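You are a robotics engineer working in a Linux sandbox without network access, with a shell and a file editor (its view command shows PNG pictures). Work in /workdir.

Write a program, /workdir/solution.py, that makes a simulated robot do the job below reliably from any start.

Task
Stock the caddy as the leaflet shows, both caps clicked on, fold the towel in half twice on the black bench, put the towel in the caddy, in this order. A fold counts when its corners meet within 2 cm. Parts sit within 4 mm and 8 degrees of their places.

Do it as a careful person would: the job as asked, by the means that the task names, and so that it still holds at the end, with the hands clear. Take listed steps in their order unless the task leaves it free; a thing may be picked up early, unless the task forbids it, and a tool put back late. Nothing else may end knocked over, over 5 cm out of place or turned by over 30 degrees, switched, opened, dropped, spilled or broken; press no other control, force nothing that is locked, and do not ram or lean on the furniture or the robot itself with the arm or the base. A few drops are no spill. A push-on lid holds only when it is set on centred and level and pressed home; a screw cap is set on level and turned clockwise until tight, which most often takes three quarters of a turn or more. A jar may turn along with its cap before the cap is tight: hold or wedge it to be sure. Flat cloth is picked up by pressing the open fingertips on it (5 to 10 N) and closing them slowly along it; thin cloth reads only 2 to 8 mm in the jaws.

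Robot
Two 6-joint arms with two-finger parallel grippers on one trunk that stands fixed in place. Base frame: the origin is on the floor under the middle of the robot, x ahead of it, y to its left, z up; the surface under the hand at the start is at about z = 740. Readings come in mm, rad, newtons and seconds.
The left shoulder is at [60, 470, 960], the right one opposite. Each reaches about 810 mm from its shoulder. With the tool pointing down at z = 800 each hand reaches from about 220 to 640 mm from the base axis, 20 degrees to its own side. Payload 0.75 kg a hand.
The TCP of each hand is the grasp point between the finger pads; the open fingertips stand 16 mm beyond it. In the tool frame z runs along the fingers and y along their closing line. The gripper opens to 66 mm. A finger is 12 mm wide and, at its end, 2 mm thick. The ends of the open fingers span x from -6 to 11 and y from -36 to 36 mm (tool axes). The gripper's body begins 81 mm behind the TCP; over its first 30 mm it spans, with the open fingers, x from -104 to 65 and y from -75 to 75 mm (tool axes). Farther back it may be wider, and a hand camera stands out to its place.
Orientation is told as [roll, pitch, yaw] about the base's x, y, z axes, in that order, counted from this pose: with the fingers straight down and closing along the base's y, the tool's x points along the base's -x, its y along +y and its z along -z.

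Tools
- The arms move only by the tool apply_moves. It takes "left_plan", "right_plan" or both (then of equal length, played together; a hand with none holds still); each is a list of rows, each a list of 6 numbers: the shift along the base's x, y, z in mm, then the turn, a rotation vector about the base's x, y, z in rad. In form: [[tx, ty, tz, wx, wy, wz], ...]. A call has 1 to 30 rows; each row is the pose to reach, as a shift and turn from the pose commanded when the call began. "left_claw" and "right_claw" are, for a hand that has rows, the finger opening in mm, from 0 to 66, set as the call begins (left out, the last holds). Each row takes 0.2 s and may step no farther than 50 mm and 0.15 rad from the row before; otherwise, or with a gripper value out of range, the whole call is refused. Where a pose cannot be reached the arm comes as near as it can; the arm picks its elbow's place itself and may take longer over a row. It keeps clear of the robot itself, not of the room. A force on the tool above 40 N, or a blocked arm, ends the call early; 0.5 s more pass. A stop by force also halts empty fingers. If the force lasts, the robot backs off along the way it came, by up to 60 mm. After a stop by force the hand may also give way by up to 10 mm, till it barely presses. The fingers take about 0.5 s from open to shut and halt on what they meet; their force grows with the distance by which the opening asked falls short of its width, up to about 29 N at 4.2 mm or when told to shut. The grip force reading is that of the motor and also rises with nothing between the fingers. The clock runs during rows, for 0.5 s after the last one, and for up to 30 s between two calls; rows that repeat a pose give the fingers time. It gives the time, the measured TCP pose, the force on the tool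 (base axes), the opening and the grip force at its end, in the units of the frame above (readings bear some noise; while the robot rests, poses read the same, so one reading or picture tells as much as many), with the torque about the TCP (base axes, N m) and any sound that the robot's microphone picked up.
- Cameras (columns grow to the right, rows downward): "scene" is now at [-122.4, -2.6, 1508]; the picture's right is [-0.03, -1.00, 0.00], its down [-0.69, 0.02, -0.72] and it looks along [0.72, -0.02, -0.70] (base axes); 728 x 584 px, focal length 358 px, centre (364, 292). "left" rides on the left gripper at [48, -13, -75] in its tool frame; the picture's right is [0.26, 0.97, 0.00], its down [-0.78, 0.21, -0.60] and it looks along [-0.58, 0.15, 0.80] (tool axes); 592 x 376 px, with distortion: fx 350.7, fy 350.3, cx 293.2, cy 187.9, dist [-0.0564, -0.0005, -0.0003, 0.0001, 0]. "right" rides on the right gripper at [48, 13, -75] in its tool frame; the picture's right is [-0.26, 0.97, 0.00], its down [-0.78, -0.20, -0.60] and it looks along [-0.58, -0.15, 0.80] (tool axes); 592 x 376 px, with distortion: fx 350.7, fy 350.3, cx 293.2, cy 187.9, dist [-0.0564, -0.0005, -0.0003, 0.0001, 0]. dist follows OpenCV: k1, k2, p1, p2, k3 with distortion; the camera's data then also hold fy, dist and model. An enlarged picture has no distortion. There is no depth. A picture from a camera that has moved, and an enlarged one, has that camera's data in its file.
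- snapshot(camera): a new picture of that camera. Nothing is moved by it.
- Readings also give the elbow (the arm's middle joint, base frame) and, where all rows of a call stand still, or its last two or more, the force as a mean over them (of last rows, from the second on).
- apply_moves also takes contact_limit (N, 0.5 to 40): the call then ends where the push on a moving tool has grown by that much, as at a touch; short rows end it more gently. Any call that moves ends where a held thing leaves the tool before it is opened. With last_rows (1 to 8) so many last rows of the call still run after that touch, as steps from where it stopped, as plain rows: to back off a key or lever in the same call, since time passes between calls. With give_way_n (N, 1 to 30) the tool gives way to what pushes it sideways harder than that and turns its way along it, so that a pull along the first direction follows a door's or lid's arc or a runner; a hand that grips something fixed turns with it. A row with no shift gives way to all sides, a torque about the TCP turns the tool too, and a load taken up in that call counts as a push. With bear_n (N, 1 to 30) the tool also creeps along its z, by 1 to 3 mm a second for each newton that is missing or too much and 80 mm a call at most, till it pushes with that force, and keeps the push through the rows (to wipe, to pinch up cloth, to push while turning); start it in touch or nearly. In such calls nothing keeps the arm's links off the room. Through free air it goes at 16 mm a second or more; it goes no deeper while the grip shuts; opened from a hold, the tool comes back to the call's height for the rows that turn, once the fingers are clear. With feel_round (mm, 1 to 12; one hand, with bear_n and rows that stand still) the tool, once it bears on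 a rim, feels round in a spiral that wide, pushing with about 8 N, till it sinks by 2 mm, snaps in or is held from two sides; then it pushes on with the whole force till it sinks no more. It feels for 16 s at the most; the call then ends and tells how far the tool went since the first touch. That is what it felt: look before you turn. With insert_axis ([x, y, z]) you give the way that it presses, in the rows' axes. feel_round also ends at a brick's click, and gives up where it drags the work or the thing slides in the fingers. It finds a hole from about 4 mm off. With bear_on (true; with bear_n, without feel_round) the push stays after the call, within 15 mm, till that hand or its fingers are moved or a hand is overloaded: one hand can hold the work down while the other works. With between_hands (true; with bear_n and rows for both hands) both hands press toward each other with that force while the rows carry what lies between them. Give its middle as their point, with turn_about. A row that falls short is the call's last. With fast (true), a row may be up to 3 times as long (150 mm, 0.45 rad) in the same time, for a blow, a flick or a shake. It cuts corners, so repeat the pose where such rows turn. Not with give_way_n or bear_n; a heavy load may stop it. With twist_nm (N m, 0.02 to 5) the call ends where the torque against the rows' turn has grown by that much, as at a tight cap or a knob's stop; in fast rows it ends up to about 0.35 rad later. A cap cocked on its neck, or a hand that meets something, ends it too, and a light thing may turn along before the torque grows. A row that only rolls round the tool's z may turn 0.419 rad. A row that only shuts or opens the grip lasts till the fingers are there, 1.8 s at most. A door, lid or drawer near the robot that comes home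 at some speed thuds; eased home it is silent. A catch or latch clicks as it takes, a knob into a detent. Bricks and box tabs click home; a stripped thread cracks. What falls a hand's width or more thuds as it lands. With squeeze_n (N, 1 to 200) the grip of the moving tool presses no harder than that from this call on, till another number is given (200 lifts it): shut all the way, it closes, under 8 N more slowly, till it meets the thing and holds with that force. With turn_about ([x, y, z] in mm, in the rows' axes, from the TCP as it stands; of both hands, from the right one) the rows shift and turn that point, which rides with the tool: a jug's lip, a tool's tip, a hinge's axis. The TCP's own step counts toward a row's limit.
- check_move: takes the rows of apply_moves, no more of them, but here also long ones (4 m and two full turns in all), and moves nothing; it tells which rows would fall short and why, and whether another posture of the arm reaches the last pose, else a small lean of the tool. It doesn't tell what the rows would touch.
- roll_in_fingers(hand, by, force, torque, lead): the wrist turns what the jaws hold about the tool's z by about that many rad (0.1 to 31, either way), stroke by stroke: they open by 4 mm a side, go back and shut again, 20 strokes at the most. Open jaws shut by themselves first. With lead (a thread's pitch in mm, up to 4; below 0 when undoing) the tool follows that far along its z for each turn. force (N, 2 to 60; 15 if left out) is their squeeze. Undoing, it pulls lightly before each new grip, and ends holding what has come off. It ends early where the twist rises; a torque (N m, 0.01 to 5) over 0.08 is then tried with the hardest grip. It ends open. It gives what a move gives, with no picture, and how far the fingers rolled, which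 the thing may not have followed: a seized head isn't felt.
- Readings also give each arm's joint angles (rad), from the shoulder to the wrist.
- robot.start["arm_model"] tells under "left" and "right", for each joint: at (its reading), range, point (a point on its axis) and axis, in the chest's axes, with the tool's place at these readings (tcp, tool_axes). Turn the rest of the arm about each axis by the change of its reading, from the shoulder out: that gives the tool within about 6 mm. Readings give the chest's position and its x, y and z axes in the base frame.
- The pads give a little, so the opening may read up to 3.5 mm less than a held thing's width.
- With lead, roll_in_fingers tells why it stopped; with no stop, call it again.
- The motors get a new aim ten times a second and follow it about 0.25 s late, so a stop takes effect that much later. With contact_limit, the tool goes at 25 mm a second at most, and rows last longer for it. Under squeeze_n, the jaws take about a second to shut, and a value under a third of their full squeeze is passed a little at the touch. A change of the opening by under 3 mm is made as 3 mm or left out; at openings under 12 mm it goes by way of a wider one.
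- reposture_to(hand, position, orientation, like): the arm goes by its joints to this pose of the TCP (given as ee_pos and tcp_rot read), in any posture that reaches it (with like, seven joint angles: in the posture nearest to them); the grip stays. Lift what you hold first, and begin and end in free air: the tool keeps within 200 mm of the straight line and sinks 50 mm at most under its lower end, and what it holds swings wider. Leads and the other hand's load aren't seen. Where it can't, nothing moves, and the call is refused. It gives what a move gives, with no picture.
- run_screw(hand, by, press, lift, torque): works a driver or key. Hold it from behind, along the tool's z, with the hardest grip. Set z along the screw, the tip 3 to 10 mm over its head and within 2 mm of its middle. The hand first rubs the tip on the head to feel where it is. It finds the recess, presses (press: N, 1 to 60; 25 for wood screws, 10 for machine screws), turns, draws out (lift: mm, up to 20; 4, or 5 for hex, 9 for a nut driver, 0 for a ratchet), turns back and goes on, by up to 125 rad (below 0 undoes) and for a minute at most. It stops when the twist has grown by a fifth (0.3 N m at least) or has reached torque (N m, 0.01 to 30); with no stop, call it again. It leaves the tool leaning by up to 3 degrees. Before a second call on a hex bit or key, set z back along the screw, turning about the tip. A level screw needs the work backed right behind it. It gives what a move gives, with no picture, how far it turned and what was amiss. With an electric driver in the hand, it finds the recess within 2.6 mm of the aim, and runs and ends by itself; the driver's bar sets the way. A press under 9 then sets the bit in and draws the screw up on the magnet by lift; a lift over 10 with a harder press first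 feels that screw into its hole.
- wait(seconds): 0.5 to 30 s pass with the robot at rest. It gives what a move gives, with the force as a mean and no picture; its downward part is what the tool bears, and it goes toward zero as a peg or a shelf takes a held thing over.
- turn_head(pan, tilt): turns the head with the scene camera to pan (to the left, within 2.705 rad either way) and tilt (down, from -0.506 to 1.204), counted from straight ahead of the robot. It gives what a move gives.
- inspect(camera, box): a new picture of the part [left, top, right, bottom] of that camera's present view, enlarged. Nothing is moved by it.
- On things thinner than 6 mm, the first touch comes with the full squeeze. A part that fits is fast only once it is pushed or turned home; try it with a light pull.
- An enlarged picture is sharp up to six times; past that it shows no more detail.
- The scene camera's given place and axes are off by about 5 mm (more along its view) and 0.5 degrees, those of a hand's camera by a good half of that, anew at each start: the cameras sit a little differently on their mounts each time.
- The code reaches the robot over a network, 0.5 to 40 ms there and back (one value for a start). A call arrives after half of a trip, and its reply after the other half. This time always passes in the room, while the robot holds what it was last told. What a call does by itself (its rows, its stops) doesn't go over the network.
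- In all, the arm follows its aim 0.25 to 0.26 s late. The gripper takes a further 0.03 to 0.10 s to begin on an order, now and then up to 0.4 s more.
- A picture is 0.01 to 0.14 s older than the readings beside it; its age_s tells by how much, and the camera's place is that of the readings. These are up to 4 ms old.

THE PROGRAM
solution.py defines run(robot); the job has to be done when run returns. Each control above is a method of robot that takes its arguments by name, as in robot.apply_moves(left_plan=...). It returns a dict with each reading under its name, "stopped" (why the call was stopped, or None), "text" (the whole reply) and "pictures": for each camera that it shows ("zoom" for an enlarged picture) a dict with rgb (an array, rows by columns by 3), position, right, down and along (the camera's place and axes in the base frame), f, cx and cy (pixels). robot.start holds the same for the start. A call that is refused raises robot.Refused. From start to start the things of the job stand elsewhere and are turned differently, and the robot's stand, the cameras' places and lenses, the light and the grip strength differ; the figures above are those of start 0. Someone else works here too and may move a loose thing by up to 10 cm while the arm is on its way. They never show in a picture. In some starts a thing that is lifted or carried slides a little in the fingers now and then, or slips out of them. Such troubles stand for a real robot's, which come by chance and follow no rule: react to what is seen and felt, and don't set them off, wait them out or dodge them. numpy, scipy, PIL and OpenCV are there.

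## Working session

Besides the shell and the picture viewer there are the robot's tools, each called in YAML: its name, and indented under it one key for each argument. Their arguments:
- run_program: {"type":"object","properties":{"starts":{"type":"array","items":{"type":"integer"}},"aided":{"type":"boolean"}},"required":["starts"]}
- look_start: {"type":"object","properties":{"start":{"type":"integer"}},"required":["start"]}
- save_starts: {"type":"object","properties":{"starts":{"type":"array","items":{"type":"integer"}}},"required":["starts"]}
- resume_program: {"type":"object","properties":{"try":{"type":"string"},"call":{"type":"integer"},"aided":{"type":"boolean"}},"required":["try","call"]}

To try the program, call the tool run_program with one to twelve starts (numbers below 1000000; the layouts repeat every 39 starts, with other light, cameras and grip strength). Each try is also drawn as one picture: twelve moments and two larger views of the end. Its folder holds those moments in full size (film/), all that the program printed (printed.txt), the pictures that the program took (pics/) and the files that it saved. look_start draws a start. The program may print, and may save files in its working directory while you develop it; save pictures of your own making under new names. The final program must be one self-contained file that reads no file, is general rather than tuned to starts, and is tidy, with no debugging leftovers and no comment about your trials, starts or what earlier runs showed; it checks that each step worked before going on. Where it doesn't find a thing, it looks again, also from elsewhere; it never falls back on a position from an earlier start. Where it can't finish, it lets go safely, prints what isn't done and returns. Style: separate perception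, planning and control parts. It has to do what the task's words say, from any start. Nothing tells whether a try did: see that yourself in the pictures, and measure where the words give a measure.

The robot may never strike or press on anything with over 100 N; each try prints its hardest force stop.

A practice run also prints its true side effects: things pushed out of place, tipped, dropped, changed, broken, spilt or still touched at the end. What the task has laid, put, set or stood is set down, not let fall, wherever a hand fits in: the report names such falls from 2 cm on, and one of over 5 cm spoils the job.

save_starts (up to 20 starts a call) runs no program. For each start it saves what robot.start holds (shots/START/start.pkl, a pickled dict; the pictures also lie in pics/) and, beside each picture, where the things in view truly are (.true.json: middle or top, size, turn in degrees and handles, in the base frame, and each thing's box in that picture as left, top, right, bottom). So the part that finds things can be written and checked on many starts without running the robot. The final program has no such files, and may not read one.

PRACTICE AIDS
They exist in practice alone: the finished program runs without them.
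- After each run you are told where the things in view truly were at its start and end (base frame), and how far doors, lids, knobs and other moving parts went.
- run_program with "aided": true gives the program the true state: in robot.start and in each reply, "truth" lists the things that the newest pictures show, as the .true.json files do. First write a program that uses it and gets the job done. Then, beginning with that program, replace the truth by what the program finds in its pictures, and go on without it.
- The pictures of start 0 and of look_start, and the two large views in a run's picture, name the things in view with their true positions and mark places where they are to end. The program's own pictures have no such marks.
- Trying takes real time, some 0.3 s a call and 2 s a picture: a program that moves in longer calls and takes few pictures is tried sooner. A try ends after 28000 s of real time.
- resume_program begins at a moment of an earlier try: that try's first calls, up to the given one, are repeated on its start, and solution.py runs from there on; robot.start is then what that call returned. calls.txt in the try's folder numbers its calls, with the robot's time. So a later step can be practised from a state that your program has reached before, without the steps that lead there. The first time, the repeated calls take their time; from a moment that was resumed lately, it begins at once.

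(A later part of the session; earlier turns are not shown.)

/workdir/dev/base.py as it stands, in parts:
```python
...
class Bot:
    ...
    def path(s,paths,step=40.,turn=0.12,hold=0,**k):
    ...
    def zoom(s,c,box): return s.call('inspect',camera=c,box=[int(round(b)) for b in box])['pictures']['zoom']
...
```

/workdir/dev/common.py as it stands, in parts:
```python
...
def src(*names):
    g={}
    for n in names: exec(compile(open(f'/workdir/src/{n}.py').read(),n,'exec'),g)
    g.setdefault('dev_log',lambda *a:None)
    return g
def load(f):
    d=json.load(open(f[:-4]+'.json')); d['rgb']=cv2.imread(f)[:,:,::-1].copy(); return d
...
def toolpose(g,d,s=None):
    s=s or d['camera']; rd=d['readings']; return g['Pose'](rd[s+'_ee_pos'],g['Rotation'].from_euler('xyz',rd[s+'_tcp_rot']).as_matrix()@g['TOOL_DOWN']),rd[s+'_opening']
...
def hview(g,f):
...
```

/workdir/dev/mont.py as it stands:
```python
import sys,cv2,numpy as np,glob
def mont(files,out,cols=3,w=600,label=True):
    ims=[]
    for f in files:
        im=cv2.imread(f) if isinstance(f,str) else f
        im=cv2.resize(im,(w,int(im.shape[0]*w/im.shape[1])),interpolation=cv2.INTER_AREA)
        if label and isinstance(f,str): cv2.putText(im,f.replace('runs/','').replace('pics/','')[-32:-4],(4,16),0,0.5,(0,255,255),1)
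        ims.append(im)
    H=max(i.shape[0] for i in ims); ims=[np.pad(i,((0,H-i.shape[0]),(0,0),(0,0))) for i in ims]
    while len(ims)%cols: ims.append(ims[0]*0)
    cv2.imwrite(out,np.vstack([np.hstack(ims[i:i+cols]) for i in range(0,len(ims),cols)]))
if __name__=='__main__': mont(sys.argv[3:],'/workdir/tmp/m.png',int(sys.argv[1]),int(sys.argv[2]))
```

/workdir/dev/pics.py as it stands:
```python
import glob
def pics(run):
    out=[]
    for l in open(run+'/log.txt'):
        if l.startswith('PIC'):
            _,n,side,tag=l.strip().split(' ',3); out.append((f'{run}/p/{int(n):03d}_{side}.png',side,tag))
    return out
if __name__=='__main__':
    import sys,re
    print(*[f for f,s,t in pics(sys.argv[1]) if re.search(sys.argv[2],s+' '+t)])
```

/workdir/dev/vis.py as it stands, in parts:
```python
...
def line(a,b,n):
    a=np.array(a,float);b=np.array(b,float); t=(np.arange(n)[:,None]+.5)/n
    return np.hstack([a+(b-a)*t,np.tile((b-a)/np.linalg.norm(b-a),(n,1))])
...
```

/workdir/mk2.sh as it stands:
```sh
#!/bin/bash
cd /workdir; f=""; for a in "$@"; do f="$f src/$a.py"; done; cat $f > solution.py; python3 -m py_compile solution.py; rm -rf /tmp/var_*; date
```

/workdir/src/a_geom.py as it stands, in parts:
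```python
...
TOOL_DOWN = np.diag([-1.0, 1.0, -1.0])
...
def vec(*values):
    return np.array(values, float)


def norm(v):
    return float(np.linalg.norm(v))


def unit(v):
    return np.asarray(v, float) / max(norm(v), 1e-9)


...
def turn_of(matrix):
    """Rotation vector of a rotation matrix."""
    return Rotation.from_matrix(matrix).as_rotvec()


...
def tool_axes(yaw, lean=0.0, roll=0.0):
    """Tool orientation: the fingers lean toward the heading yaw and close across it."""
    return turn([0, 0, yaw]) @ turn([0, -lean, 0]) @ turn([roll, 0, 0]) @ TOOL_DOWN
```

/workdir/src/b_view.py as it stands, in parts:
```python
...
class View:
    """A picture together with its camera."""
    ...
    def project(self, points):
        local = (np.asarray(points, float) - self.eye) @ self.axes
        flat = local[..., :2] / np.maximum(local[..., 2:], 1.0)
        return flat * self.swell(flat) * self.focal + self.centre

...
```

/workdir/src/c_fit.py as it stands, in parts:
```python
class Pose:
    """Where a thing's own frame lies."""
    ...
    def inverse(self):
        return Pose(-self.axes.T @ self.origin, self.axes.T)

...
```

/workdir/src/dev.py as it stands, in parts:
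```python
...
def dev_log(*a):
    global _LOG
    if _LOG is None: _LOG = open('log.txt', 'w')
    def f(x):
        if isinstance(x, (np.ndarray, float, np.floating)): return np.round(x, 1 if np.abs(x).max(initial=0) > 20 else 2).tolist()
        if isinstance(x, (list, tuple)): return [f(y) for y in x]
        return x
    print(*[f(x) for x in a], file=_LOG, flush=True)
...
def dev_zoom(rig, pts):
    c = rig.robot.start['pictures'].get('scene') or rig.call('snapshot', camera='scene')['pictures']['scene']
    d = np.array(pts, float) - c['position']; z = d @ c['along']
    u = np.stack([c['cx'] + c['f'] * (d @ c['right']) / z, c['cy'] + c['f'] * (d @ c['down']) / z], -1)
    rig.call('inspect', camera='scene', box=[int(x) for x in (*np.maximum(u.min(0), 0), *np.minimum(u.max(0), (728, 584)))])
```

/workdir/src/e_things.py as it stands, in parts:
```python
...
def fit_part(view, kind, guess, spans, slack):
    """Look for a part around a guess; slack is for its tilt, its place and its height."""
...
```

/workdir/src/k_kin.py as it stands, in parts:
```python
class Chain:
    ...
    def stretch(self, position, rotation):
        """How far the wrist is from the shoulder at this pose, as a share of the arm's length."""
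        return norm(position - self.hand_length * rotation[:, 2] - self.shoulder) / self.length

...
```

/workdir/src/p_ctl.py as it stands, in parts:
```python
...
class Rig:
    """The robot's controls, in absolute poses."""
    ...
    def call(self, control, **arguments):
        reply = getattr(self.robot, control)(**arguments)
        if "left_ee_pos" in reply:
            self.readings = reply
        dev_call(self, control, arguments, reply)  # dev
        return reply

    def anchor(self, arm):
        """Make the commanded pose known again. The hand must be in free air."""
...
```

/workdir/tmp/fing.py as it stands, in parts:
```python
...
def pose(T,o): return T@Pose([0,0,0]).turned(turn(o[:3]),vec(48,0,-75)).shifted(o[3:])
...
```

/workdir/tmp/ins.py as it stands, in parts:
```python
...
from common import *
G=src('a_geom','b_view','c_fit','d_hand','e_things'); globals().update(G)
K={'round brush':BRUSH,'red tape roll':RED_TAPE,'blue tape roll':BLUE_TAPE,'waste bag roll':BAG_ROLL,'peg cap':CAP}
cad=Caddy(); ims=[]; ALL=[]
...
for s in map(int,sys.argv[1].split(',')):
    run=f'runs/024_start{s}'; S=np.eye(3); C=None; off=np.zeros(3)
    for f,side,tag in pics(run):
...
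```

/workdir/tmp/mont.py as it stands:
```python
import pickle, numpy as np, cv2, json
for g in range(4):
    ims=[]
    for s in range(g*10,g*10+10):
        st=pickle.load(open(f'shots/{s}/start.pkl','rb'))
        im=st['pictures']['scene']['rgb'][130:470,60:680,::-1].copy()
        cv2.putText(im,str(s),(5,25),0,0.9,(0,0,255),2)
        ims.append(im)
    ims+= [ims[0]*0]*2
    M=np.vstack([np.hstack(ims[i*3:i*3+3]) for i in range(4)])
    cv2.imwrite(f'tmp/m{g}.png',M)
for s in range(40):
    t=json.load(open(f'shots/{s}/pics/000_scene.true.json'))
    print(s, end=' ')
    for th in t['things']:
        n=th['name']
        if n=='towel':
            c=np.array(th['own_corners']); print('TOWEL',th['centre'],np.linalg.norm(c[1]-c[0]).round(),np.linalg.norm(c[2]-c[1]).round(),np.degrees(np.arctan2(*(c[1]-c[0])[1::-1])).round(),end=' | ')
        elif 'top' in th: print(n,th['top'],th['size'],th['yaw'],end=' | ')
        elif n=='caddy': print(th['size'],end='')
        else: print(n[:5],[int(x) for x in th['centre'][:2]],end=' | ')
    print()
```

View /workdir/tmp/m.png

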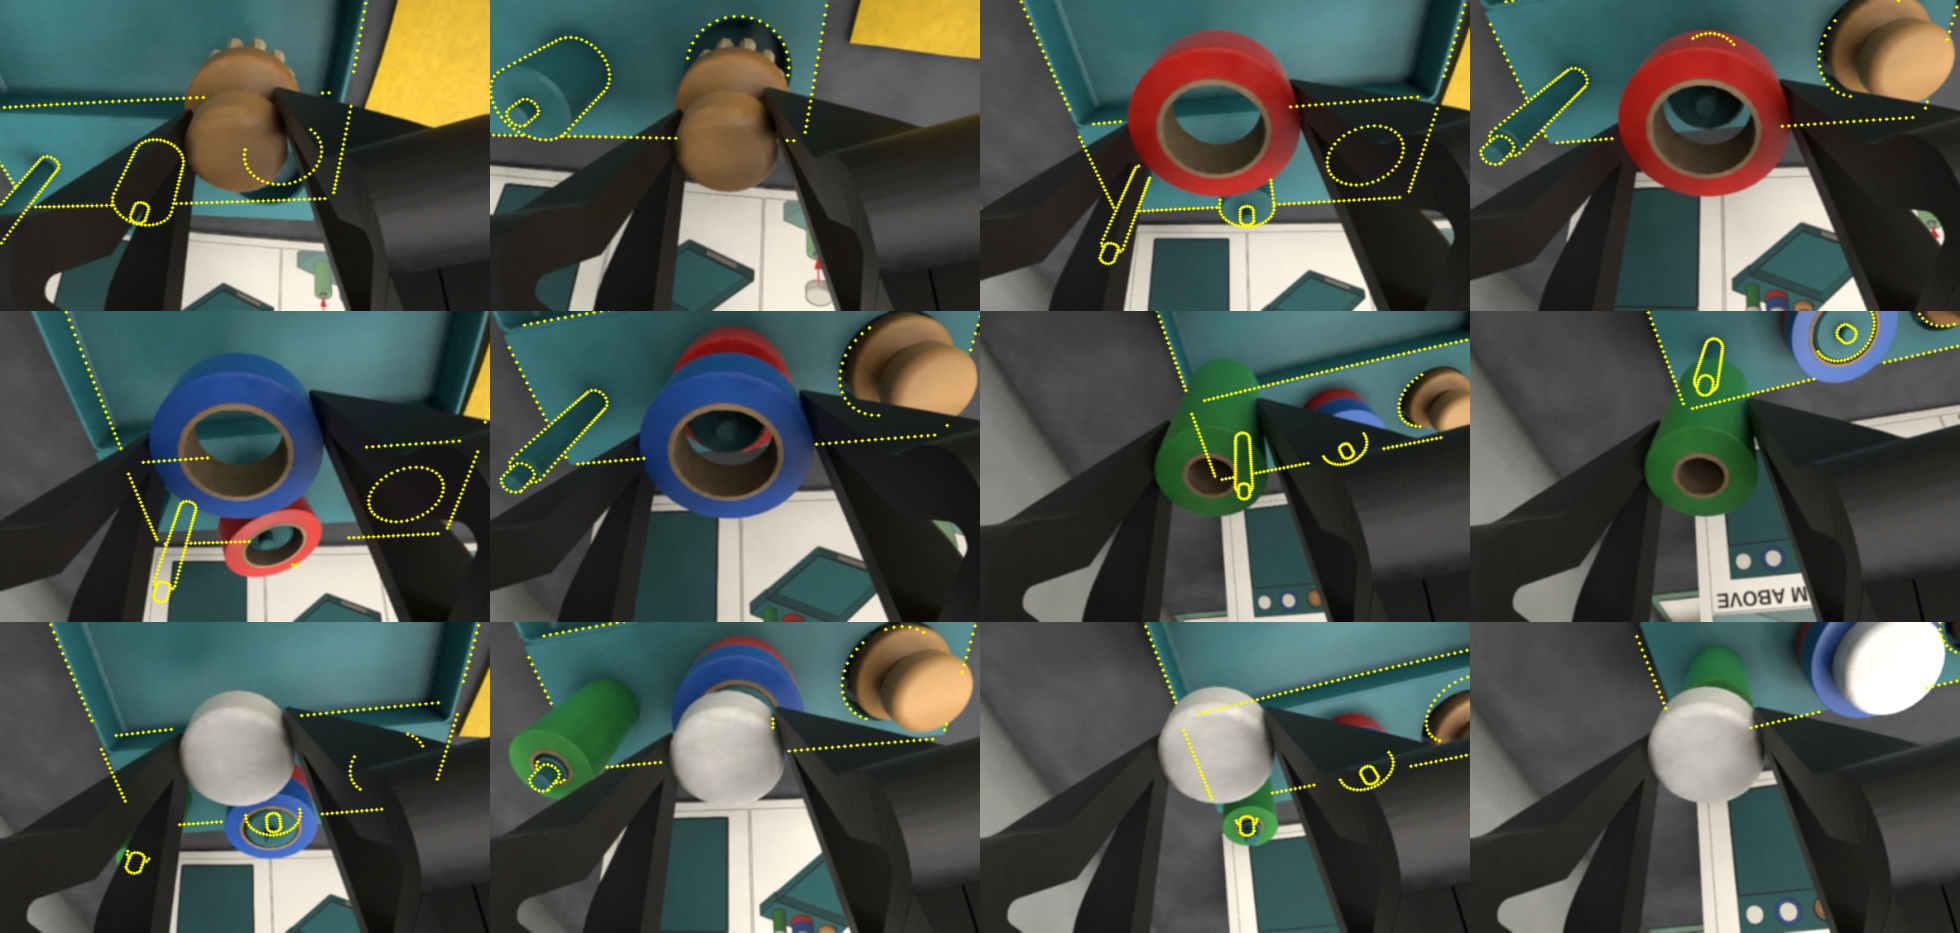

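```bash
cd /workdir; cat > tmp/rep.py <<'EOF'
import sys; sys.path.insert(0,'dev')
from common import *
G=src('a_geom','b_view','c_fit','d_hand','e_things'); globals().update(G)
K={'round brush':BRUSH,'red tape roll':RED_TAPE,'blue tape roll':BLUE_TAPE,'waste bag roll':BAG_ROLL,'peg cap':CAP}
bad=[]
for s in map(int,sys.argv[1].split(',')):
  run=f'runs/024_start{s}'
  for sd in('left','right'):
    o=''
    for f,side,tag in pics(run):
        n=[k for k in K if tag.startswith(k)][0]; step=tag[len(n)+1:]; k=K[n]
        if side!=sd or step not in('hover','near','open','shut'): continue
        v=hview(G,f); T=v.tool; ts=[t for t in v.d['truth'] if t['name']==n]
        if not ts: continue
        t=min(ts,key=lambda t:norm(np.array(t['centre'])-T.origin)); c=np.array(t['centre'])-k.solid.middle
        p=fit_part(v,k,Pose(c),(22,22,4),(.04,8,6))
        if step=='hover': o+=f'\n{s} {sd[0]} {n[:3]} {c[:2].round()}'
        o+=f' {(p.pose.origin-c).round(1)} {p.share:.2f} {p.contrast:.1f}' if step!='shut' else f' inhand y {T.inverse()(p.pose([0,0,k.solid.height-8]))[1]:.1f}'
    print(o.replace('  ',' '))
EOF
python3 tmp/rep.py 10,4,23
```

```text
10 l rou [334. 305.] [-0.9 -6.4 2.5] 0.97 1.0 [-0.8 -5.4 2.4] 0.99 1.0 [-0.7 -4.4 2.6] 0.99 1.0 inhand y -0.1
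10 l red [563. 255.] [-0.8 -4.2 4.8] 0.99 1.0 [-0.9 -3.4 4.8] 1.00 1.0 [-1.3 -2.  4.3] 0.99 1.0 inhand y -0.2
10 l blu [454. 272.] [-1.4 -5.4 4.7] 0.98 1.0 [-1.4 -4.1 4.5] 0.98 1.0 [-1.4 -3.3 4. ] 0.99 1.0 inhand y -0.6
10 l was [415. 454.] [ 1.1 -3.5 2.8] 1.00 1.0 [ 0.5 -2.7 2.7] 1.00 1.0 [ 0.1 -1.3 2.3] 1.00 1.0 inhand y 0.1
10 l peg [431. 372.] [ 0.4 -3.8 2.5] 1.00 1.0 [ 0.3 -2.9 2.7] 1.00 1.0 [-0.2 -1.9 2.7] 1.00 1.0 inhand y -0.4
10 l peg [471. 193.] [-1.8 -5.3 3.4] 1.00 1.0 [-1.8 -4.1 4. ] 1.00 1.0 [-1.5 -3.3 3.4] 1.00 1.0 inhand y -0.5

10 r rou [335. -6.] [-4.  7.2 2.6] 0.94 1.0 [-3.7 6.4 2.4] 0.95 1.0 [-2.8 5.5 2.4] 1.00 1.0 inhand y 0.2
10 r red [333. -5.] [-4.  4.7 3.2] 0.97 0.8 [-4.1 3.8 3.1] 0.97 0.8 [-3.5 3.4 3.3] 0.97 0.8 inhand y 0.3
10 r blu [337. -6.] [-4.4 5.  3.4] 0.97 0.8 [-4.1 4.5 3. ] 0.98 0.8 [-4.  3.9 2.8] 0.96 0.8 inhand y 0.3
10 r was [346.  1.] [-4.2 6.5 2.5] 0.91 0.8 [-3.6 6.5 2.5] 0.93 0.8 [-3.6 4.9 2.7] 0.94 0.8 inhand y -0.6
10 r peg [327. -10.] [-4.3 6.  3.4] 1.00 1.0 [-3.9 5.  3.7] 1.00 1.0 [-3.5 3.9 3.3] 1.00 1.0 inhand y 0.1
10 r peg [331. -6.] [-4.4 5.7 2.7] 1.00 1.0 [-3.8 4.9 2.7] 1.00 1.0 [-3.1 4.3 2.3] 1.00 1.0 inhand y 0.4

4 l rou [471. 322.] [-2.5 -5.4 2.5] 1.00 1.0 [-2.1 -3.5 2.6] 1.00 1.0 [-1.7 -1.8 2.4] 0.99 1.0 inhand y -0.1
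4 l red [421. 470.] [-1. -2.2 3.5] 0.99 1.0 [-0.7 -0.1 3.4] 0.99 1.0 [-1.3 1.2 2.8] 0.99 1.0 inhand y 0.2
4 l blu [600. 222.] [-2.4 -2.4 4.6] 0.98 1.0 [-1.9 -0.9 4.4] 0.99 0.9 [-1.3 0.5 3.8] 0.98 0.9 inhand y -0.1
4 l was [391. 329.] [-4. -4.7 2.9] 0.99 1.0 [-3. -2.8 3. ] 1.00 1.0 [-2.2 -1.1 2.9] 0.88 0.8 inhand y 0.6
4 l peg [412. 219.] [-3.4 -1.6 2.9] 1.00 1.0 [-2.3 -0.5 3.5] 1.00 1.0 [-1.4 0.5 3.1] 0.98 1.0 inhand y 0.3
4 l peg [508. 414.] [-1.3 -2.3 1.5] 1.00 1.0 [-0.6 -0.7 2.4] 1.00 1.0 [-0.1 0.7 1.9] 0.97 1.0 inhand y 0.0

4 r rou [424. 23.] [3. 3.7 1.7] 0.97 1.0 [1.9 4.2 1.7] 0.95 0.9 [0.2 5.2 1.6] 0.97 0.9 inhand y 0.2
4 r red [428. 25.] [0.8 3.6 2.5] 0.97 0.9 [-0.5 4.1 2.1] 0.97 0.8 [-2.  4.9 1.9] 0.98 0.8 inhand y 0.3
4 r blu [423. 20.] [0.7 3.3 2.6] 0.99 0.8 [-0.5 3.6 2.4] 0.98 0.8 [-1.9 4.9 2.3] 1.00 0.7 inhand y 0.3
4 r was [424. 18.] [3.3 3.4 1.7] 1.00 0.9 [2. 4.1 1.5] 0.99 0.9 [0.3 4.9 1.5] 1.00 0.8 inhand y 0.2
4 r peg [421. 11.] [1.6 3.9 2.4] 1.00 1.0 [1. 4.8 2.9] 1.00 1.0 [-0.9 5.4 1.9] 1.00 1.0 inhand y -0.1
4 r peg [424. 11.] [1.1 3.9 2.6] 1.00 1.0 [-0.1 4.6 2.8] 1.00 1.0 [-1.9 5.9 2.1] 1.00 1.0 inhand y 0.2

23 l rou [291. 258.] [-3.2 7.2 2.4] 0.92 1.0 [-2.  8.  2.7] 0.97 1.0 [-0.2 8.  2.2] 1.00 1.0 inhand y 0.1
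23 l red [744. 230.] [-0.8 9.6 -5.5] 1.00 0.8 [ 0.6 9.8 -6. ] 1.00 1.0 [-9.4 9.4 -4.7] 0.64 0.6 inhand y 19.8
23 l blu [450. 245.] [-3.3 5.4 3.6] 0.98 1.0 [-1.6 5.  4. ] 0.99 0.9 [-0.1 6.5 4. ] 0.97 0.8 inhand y -0.4
23 l was [440. 438.] [-5.8 -2.1 1.9] 0.99 1.0 [-4.8 -0.6 1.7] 0.98 0.9 [-3.2 0.6 1.8] 0.86 0.8 inhand y -0.2
23 l peg [562. 209.] [-2.  3.9 2.9] 1.00 1.0 [-0.7 4.3 2.7] 1.00 1.0 [0.8 4.8 1.6] 0.95 1.0 inhand y -0.5
23 l peg [629. 247.] [-2.  3.9 0.2] 0.98 1.0 [-1.6 4.6 0.5] 1.00 1.0 [0.3 5. 0.3] 0.97 0.9 inhand y -0.1

23 r rou [345. -20.] [ 3.3 -7.3 1.5] 0.96 0.9 [ 3.3 -6.9 1. ] 0.96 0.9 [ 3.4 -5.6 1. ] 0.94 0.9 inhand y 0.0
23 r red [359. -4.] [ 3.1 -7.6 1. ] 0.97 1.0 [ 3. -7.2 2. ] 0.97 0.8 [ 3. -5.6 1.8] 0.98 0.7 inhand y -0.4
23 r blu [345. -22.] [ 1.9 -7.5 1.8] 0.97 0.8 [ 2.7 -7.  2.3] 0.97 0.8 [ 2.8 -6.5 1.5] 0.95 0.7 inhand y -0.3
23 r was [342. -22.] [ 2.8 -8.4 1.4] 0.98 0.7 [ 3.3 -7.7 1.2] 0.95 0.7 [ 3.2 -6.4 1. ] 0.94 0.6 inhand y 0.4
23 r peg [343. -20.] [ 3.5 -7.4 2.7] 1.00 1.0 [ 3.2 -6.7 2.2] 1.00 1.0 [ 3.4 -5.6 2.1] 1.00 1.0 inhand y -0.3
23 r peg [344. -21.] [ 3.2 -7.  2. ] 1.00 1.0 [ 3.9 -5.9 3.3] 1.00 1.0 [ 3.6 -5.5 1.6] 1.00 1.0 inhand y -0.3
```

```bash
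cd /workdir
python3 - <<'EOF'
import json,numpy as np,cv2
for s in range(39):
    T=json.load(open(f'shots/{s}/pics/000_scene.true.json'))['things']
    C=np.array([t for t in T if t['name']=='towel'][0]['own_corners'])
    P=[t for t in T if t['name'] in('round brush','red tape roll','blue tape roll','waste bag roll','peg cap')]
    o=[]
    for t in P:
        d=-cv2.pointPolygonTest(np.float32(C[:,:2]),tuple(t['centre'][:2]),True)-t['size'][0]/2
        if d<12 or t['tilt']>1: o.append('%s %.0f t%d'%(t['name'][:3],d,t['tilt']))
    g=min((np.linalg.norm(np.subtract(a['centre'],b['centre'])[:2])-(a['size'][0]+b['size'][0])/2,a['name'][:3],b['name'][:3]) for i,a in enumerate(P) for b in P[:i])
    print(s,o,'z',C[:,2].max(),'gap %.0f %s %s'%g,end=' | ' if s%2==0 else '\n')
EOF
```

```text
0 [] z 743.0 gap 31 was blu | 1 [] z 743.0 gap 49 blu rou
2 [] z 743.0 gap 41 was rou | 3 [] z 743.0 gap 63 peg rou
4 [] z 743.0 gap 43 was rou | 5 ['rou -1 t0', 'blu -27 t0'] z 762.0 gap 51 peg rou
6 [] z 743.0 gap 49 blu red | 7 ['red 10 t0'] z 743.0 gap 42 peg blu
8 ['peg -0 t0'] z 758.0 gap 39 blu rou | 9 [] z 743.0 gap 33 was red
10 [] z 743.0 gap 36 peg blu | 11 [] z 743.0 gap 33 peg blu
12 [] z 743.0 gap 38 blu red | 13 [] z 743.0 gap 31 peg red
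14 [] z 743.0 gap 25 peg rou | 15 [] z 743.0 gap 49 peg blu
16 [] z 743.0 gap 48 was blu | 17 [] z 743.0 gap 48 peg blu
18 [] z 743.0 gap 32 was blu | 19 [] z 743.0 gap 31 red rou
20 [] z 743.0 gap 36 was rou | 21 [] z 743.0 gap 59 was blu
22 [] z 743.0 gap 37 peg was | 23 [] z 743.0 gap 39 peg peg
24 [] z 743.0 gap 58 peg rou | 25 [] z 743.0 gap 43 was rou
26 [] z 743.0 gap 28 was red | 27 [] z 743.0 gap 76 peg red
28 [] z 743.0 gap 56 peg rou | 29 [] z 743.0 gap 28 peg red
30 [] z 743.0 gap 46 was blu | 31 [] z 743.0 gap 41 peg peg
32 [] z 743.0 gap 41 peg blu | 33 [] z 743.0 gap 39 peg blu
34 ['peg 3 t0'] z 743.0 gap 48 peg rou | 35 ['rou 3 t0', 'peg 9 t0'] z 743.0 gap 59 peg rou
36 [] z 743.0 gap 42 peg red | 37 [] z 743.0 gap 53 peg blu
38 [] z 743.0 gap 48 was rou | 
```

```bash
cd /workdir; cat > src/x_g.py <<'EOF'
def run(robot):
  try:
    rig=Rig(robot); L,R=rig.left,rig.right; rig.anchor(R); rig.anchor(L)
    P=vec(330,20,950); s=unit(P-rig.robot.start['pictures']['scene']['position']); z=unit(vec(0,1,0)-s*s[1])
    for x in (-s,np.cross(z,s)*-np.sign(np.cross(z,s)[2])):
        r=np.array([x,np.cross(z,x),z]).T
        rig.call('reposture_to',hand='right',position=P.tolist(),orientation=Rotation.from_matrix(r@TOOL_DOWN).as_euler('xyz').tolist()); R.aim=(P,r)
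        dev_zoom(rig,[P+[a,b,0] for a in(-130,130) for b in(-170,40)]); rig.call('snapshot',camera='right')
    # reach limit
    for st in (0.97,0.98,0.99,0.995):
        r=tool_axes(0,0.7); p=vec(600,470,760)
        while L.chain.stretch(p,r)<st: p[0]+=.5
        dev_log('RES',st,p,rig.call('check_move',left_plan=[np.r_[p-L.aim[0],turn_of(r@L.aim[1].T)].tolist()])['text'][:300])
  except Exception:
    import traceback; dev_log('RES ERR',traceback.format_exc()[-600:])
EOF
./mk2.sh a_geom dev k_kin p_ctl x_g
```

```text
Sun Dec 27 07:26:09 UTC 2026
```

run_program:
  starts: [23]
  aided: true

```text
start 23: the program ran to its end; ended at 7 s after 12 calls; force stops 0; side effects: none; picture: runs/025_start23/film.png
truly, at the start (base frame, mm): round brush middle [291.0, 258.0, 768.0], turned -108.0 degrees; red tape roll middle [744.0, 230.0, 749.0], turned -55.0 degrees; blue tape roll middle [450.0, 245.0, 749.0], turned 56.0 degrees; waste bag roll middle [440.0, 438.0, 770.0], turned -33.0 degrees; peg cap middle [629.0, 247.0, 748.0], turned -99.0 degrees; peg cap middle [562.0, 209.0, 748.0], turned -4.0 degrees; towel middle [432.0, -39.0, 743.0], its own corners [[295.0, 180.0, 743.0], [267.0, -221.0, 743.0], [563.0, -251.0, 743.0], [590.0, 150.0, 743.0]], 100% lying open; black bench top [564.0, -30.0, 740.0], turned 0.0 degrees; caddy top [410.0, -375.0, 744.0], turned -90.0 degrees; caddy middle [448.0, -375.0, 790.0], turned -90.0 degrees
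truly, at the end (base frame, mm): round brush middle [291.0, 258.0, 768.0], turned -108.0 degrees; red tape roll middle [744.0, 230.0, 749.0], turned -55.0 degrees; blue tape roll middle [450.0, 245.0, 749.0], turned 56.0 degrees; waste bag roll middle [440.0, 438.0, 770.0], turned -33.0 degrees; peg cap middle [629.0, 247.0, 748.0], turned -99.0 degrees; peg cap middle [562.0, 209.0, 748.0], turned -4.0 degrees; towel middle [432.0, -39.0, 743.0], its own corners [[295.0, 180.0, 743.0], [267.0, -221.0, 743.0], [563.0, -251.0, 743.0], [590.0, 150.0, 743.0]], 100% lying open; black bench top [564.0, -30.0, 740.0], turned 0.0 degrees; caddy top [410.0, -375.0, 744.0], turned -90.0 degrees
```

```bash
cd /workdir; grep -A3 RES runs/025_start23/log.txt | cut -c1-300; python3 - <<'EOF'
import sys; sys.path.insert(0,'dev')
from common import *
G=src('a_geom','b_view','c_fit'); globals().update(G); ims=[]
for f,ax in zip(sorted(glob.glob('runs/025_start23/p/*zoom.png')),(1,0)):
    d=load(f); v=View(d); T,op=toolpose(G,d,'right'); im=cv2.resize((255*(d['rgb'][:,:,::-1]/255.)**.55).astype(np.uint8),None,fx=1.35,fy=1.35)
    for a in range(-100,101,20):
        e=np.eye(3)[ax]*a; u=(v.project(T([e+[0,0,20],e+[0,0,-120]]))*1.35).astype(int); cv2.line(im,tuple(u[0]),tuple(u[1]),(255,0,0),1); cv2.putText(im,str(a),tuple(u[0]-[35,0]),0,.45,(0,0,255))
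    for z in range(-120,21,20):
        e=np.eye(3)[ax]*100; u=(v.project(T([e+[0,0,z],-e+[0,0,z]]))*1.35).astype(int); cv2.line(im,tuple(u[0]),tuple(u[1]),(255,0,0),1); cv2.putText(im,str(z),tuple(u[0]),0,.45,(0,0,255))
    ims.append(im)
mont(ims,'tmp/m.png',2,980)
EOF
```

```text
RES 0.97 [774.5, 470.0, 760.0] every row is in reach
RES 0.98 [780.5, 470.0, 760.0] left hand would fall short: row 1 (row 1: joint 2 at its end (1 is at the shoulder); short by 6.0 mm and 0.0 rad; no clear posture reaches the last pose from here; it does with the tool turned by [0.0, -0.262, 0.0] rad about the base axes)
RES 0.99 [787.0, 470.0, 760.0] left hand would fall short: row 1 (row 1: joint 2 at its end (1 is at the shoulder); short by 14.0 mm and 0.017 rad; no clear posture reaches the last pose from here; it does with the tool turned by [0.0, -0.524, 0.0] rad about the base axes)
RES 1.0 [790.0, 470.0, 760.0] left hand would fall short: row 1 (row 1: joint 2 at its end (1 is at the shoulder); short by 18.0 mm and 0.017 rad; no clear posture reaches the last pose from here; it does with the tool turned by [0.0, -0.524, 0.0] rad about the base axes)
```

View /workdir/tmp/m.png

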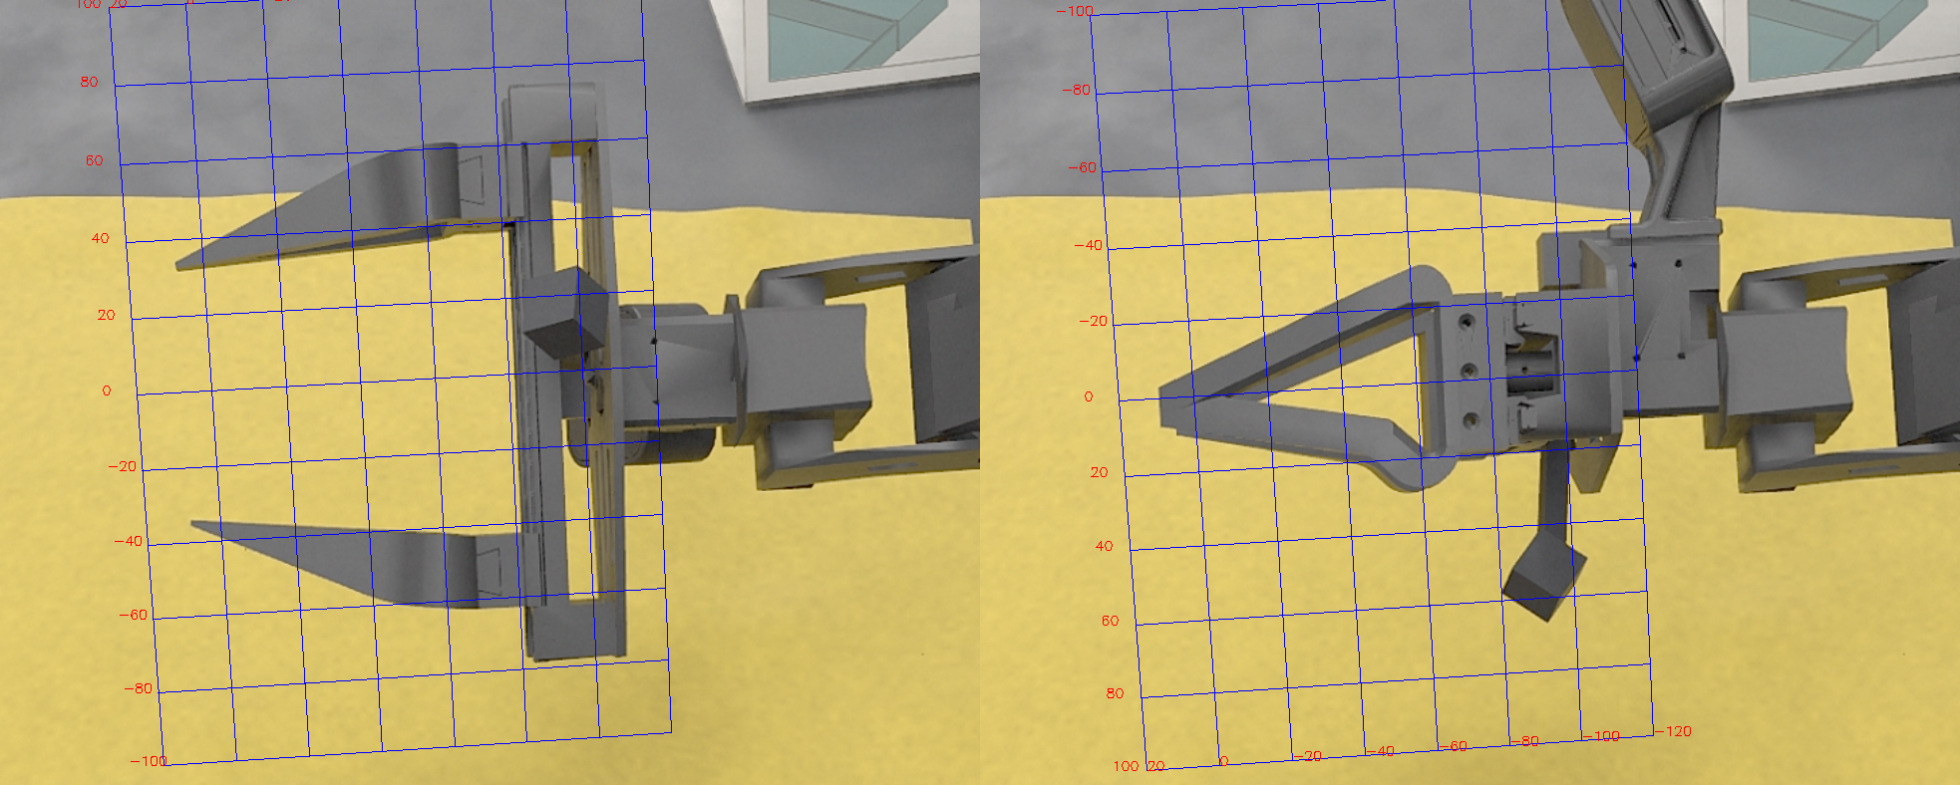

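```bash
cd /workdir && ls && cat mk2.sh && cat src/a_geom.py src/b_view.py
```

```text
__pycache__
dev
mk.sh
mk2.sh
pics
runs
shots
solution.py
src
start0
tmp
#!/bin/bash
cd /workdir; f=""; for a in "$@"; do f="$f src/$a.py"; done; cat $f > solution.py; python3 -m py_compile solution.py; rm -rf /tmp/var_*; date
"""Stocks the clean-up caddy, folds the towel twice and lays it in the caddy.

Lengths are in mm, angles in rad, places in the robot's base frame.
The file has four parts: geometry, perception, planning and control.
"""
import cv2
import numpy as np
from scipy.spatial.transform import Rotation

# ======================================================================
# Geometry
# ======================================================================

UP = np.array([0.0, 0.0, 1.0])
TOOL_DOWN = np.diag([-1.0, 1.0, -1.0])
SIDES = {"left": 1.0, "right": -1.0}


class Failure(Exception):
    """A step cannot be done."""


def vec(*values):
    return np.array(values, float)


def norm(v):
    return float(np.linalg.norm(v))


def unit(v):
    return np.asarray(v, float) / max(norm(v), 1e-9)


def turn(w):
    """Rotation matrix of a rotation vector."""
    return cv2.Rodrigues(np.asarray(w, float))[0]


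def turn_of(matrix):
    """Rotation vector of a rotation matrix."""
    return Rotation.from_matrix(matrix).as_rotvec()


def turn_between(a, b):
    """The smallest rotation that takes direction a to direction b."""
    axis = np.cross(unit(a), unit(b))
    return turn(unit(axis) * np.arctan2(norm(axis), unit(a) @ unit(b)))


def heading(v):
    return float(np.arctan2(v[1], v[0]))


def along(angle):
    return vec(np.cos(angle), np.sin(angle), 0.0)


def wrap(angle):
    return (angle + np.pi) % (2 * np.pi) - np.pi


def at_height(point, z):
    return vec(point[0], point[1], z)


def tool_axes(yaw, lean=0.0, roll=0.0):
    """Tool orientation: the fingers lean toward the heading yaw and close across it."""
    return turn([0, 0, yaw]) @ turn([0, -lean, 0]) @ turn([roll, 0, 0]) @ TOOL_DOWN


# ======================================================================
# Perception
# ======================================================================

class View:
    """A picture together with its camera."""

    def __init__(self, picture, balance=(1.0, 1.0, 1.0)):
        self.eye = np.array(picture["position"], float)
        self.axes = turn(turn_of(np.array([picture["right"], picture["down"], picture["along"]], float).T))
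        self.focal = vec(picture["f"], picture.get("fy", picture["f"]))
        self.centre = vec(picture["cx"], picture["cy"])
        self.bend = np.array(picture.get("dist", [0.0, 0.0]), float)[:2]
        self.size = np.array(picture["rgb"].shape[1::-1])
        self.rgb = cv2.GaussianBlur(picture["rgb"].astype(np.float32) * np.float32(balance), (0, 0), 0.8)
        self.tones = np.sqrt(self.rgb + 4)
        self.hue, self.saturation, self.value = cv2.split(cv2.cvtColor(self.rgb, cv2.COLOR_RGB2HSV))
        self.hidden = np.zeros(self.hue.shape, np.float32)

    def swell(self, flat):
        square = np.minimum((flat ** 2).sum(-1, keepdims=True), 2.5)
        return 1 + self.bend[0] * square + self.bend[1] * square ** 2

    def project(self, points):
        local = (np.asarray(points, float) - self.eye) @ self.axes
        flat = local[..., :2] / np.maximum(local[..., 2:], 1.0)
        return flat * self.swell(flat) * self.focal + self.centre

    def rays(self, pixels):
        flat = bent = (np.asarray(pixels, float) - self.centre) / self.focal
        for _ in range(4):
            flat = bent / self.swell(flat)
        return np.concatenate([flat, np.ones_like(flat[..., :1])], -1) @ self.axes.T

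    def at_level(self, pixels, z):
        """Where the rays through these pixels meet a level plane."""
        rays = self.rays(pixels)
        return self.eye + rays * (z - self.eye[2]) / np.minimum(rays[..., 2:], -1e-3)

    def scale(self, point):
        """Pixels to a mm at this point."""
        return self.focal[0] / max((point - self.eye) @ self.axes[:, 2], 20.0)

    def shows(self, pixels, margin=3):
        return ((pixels > margin) & (pixels < self.size - margin)).all(-1)

    @staticmethod
    def sample(image, pixels):
        grid = (pixels - 0.5).astype(np.float32).reshape(len(pixels), -1, 2)
        values = cv2.remap(image, grid, None, cv2.INTER_LINEAR, borderMode=cv2.BORDER_REPLICATE)
        return values.reshape(pixels.shape[:-1] + image.shape[2:])

    def tint(self, low, high, least_saturation, least_value=22.0):
        """From 0 to 1, how well each pixel's hue lies between low and high degrees."""
        away = np.abs((self.hue - (low + high) / 2 + 180) % 360 - 180) - (high - low) / 2
        return (np.clip(0.5 - away / 4, 0, 1) * np.clip(0.5 + (self.saturation - least_saturation) / 0.1, 0, 1)
                * np.clip(0.5 + (self.value - least_value) / 10, 0, 1))
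```

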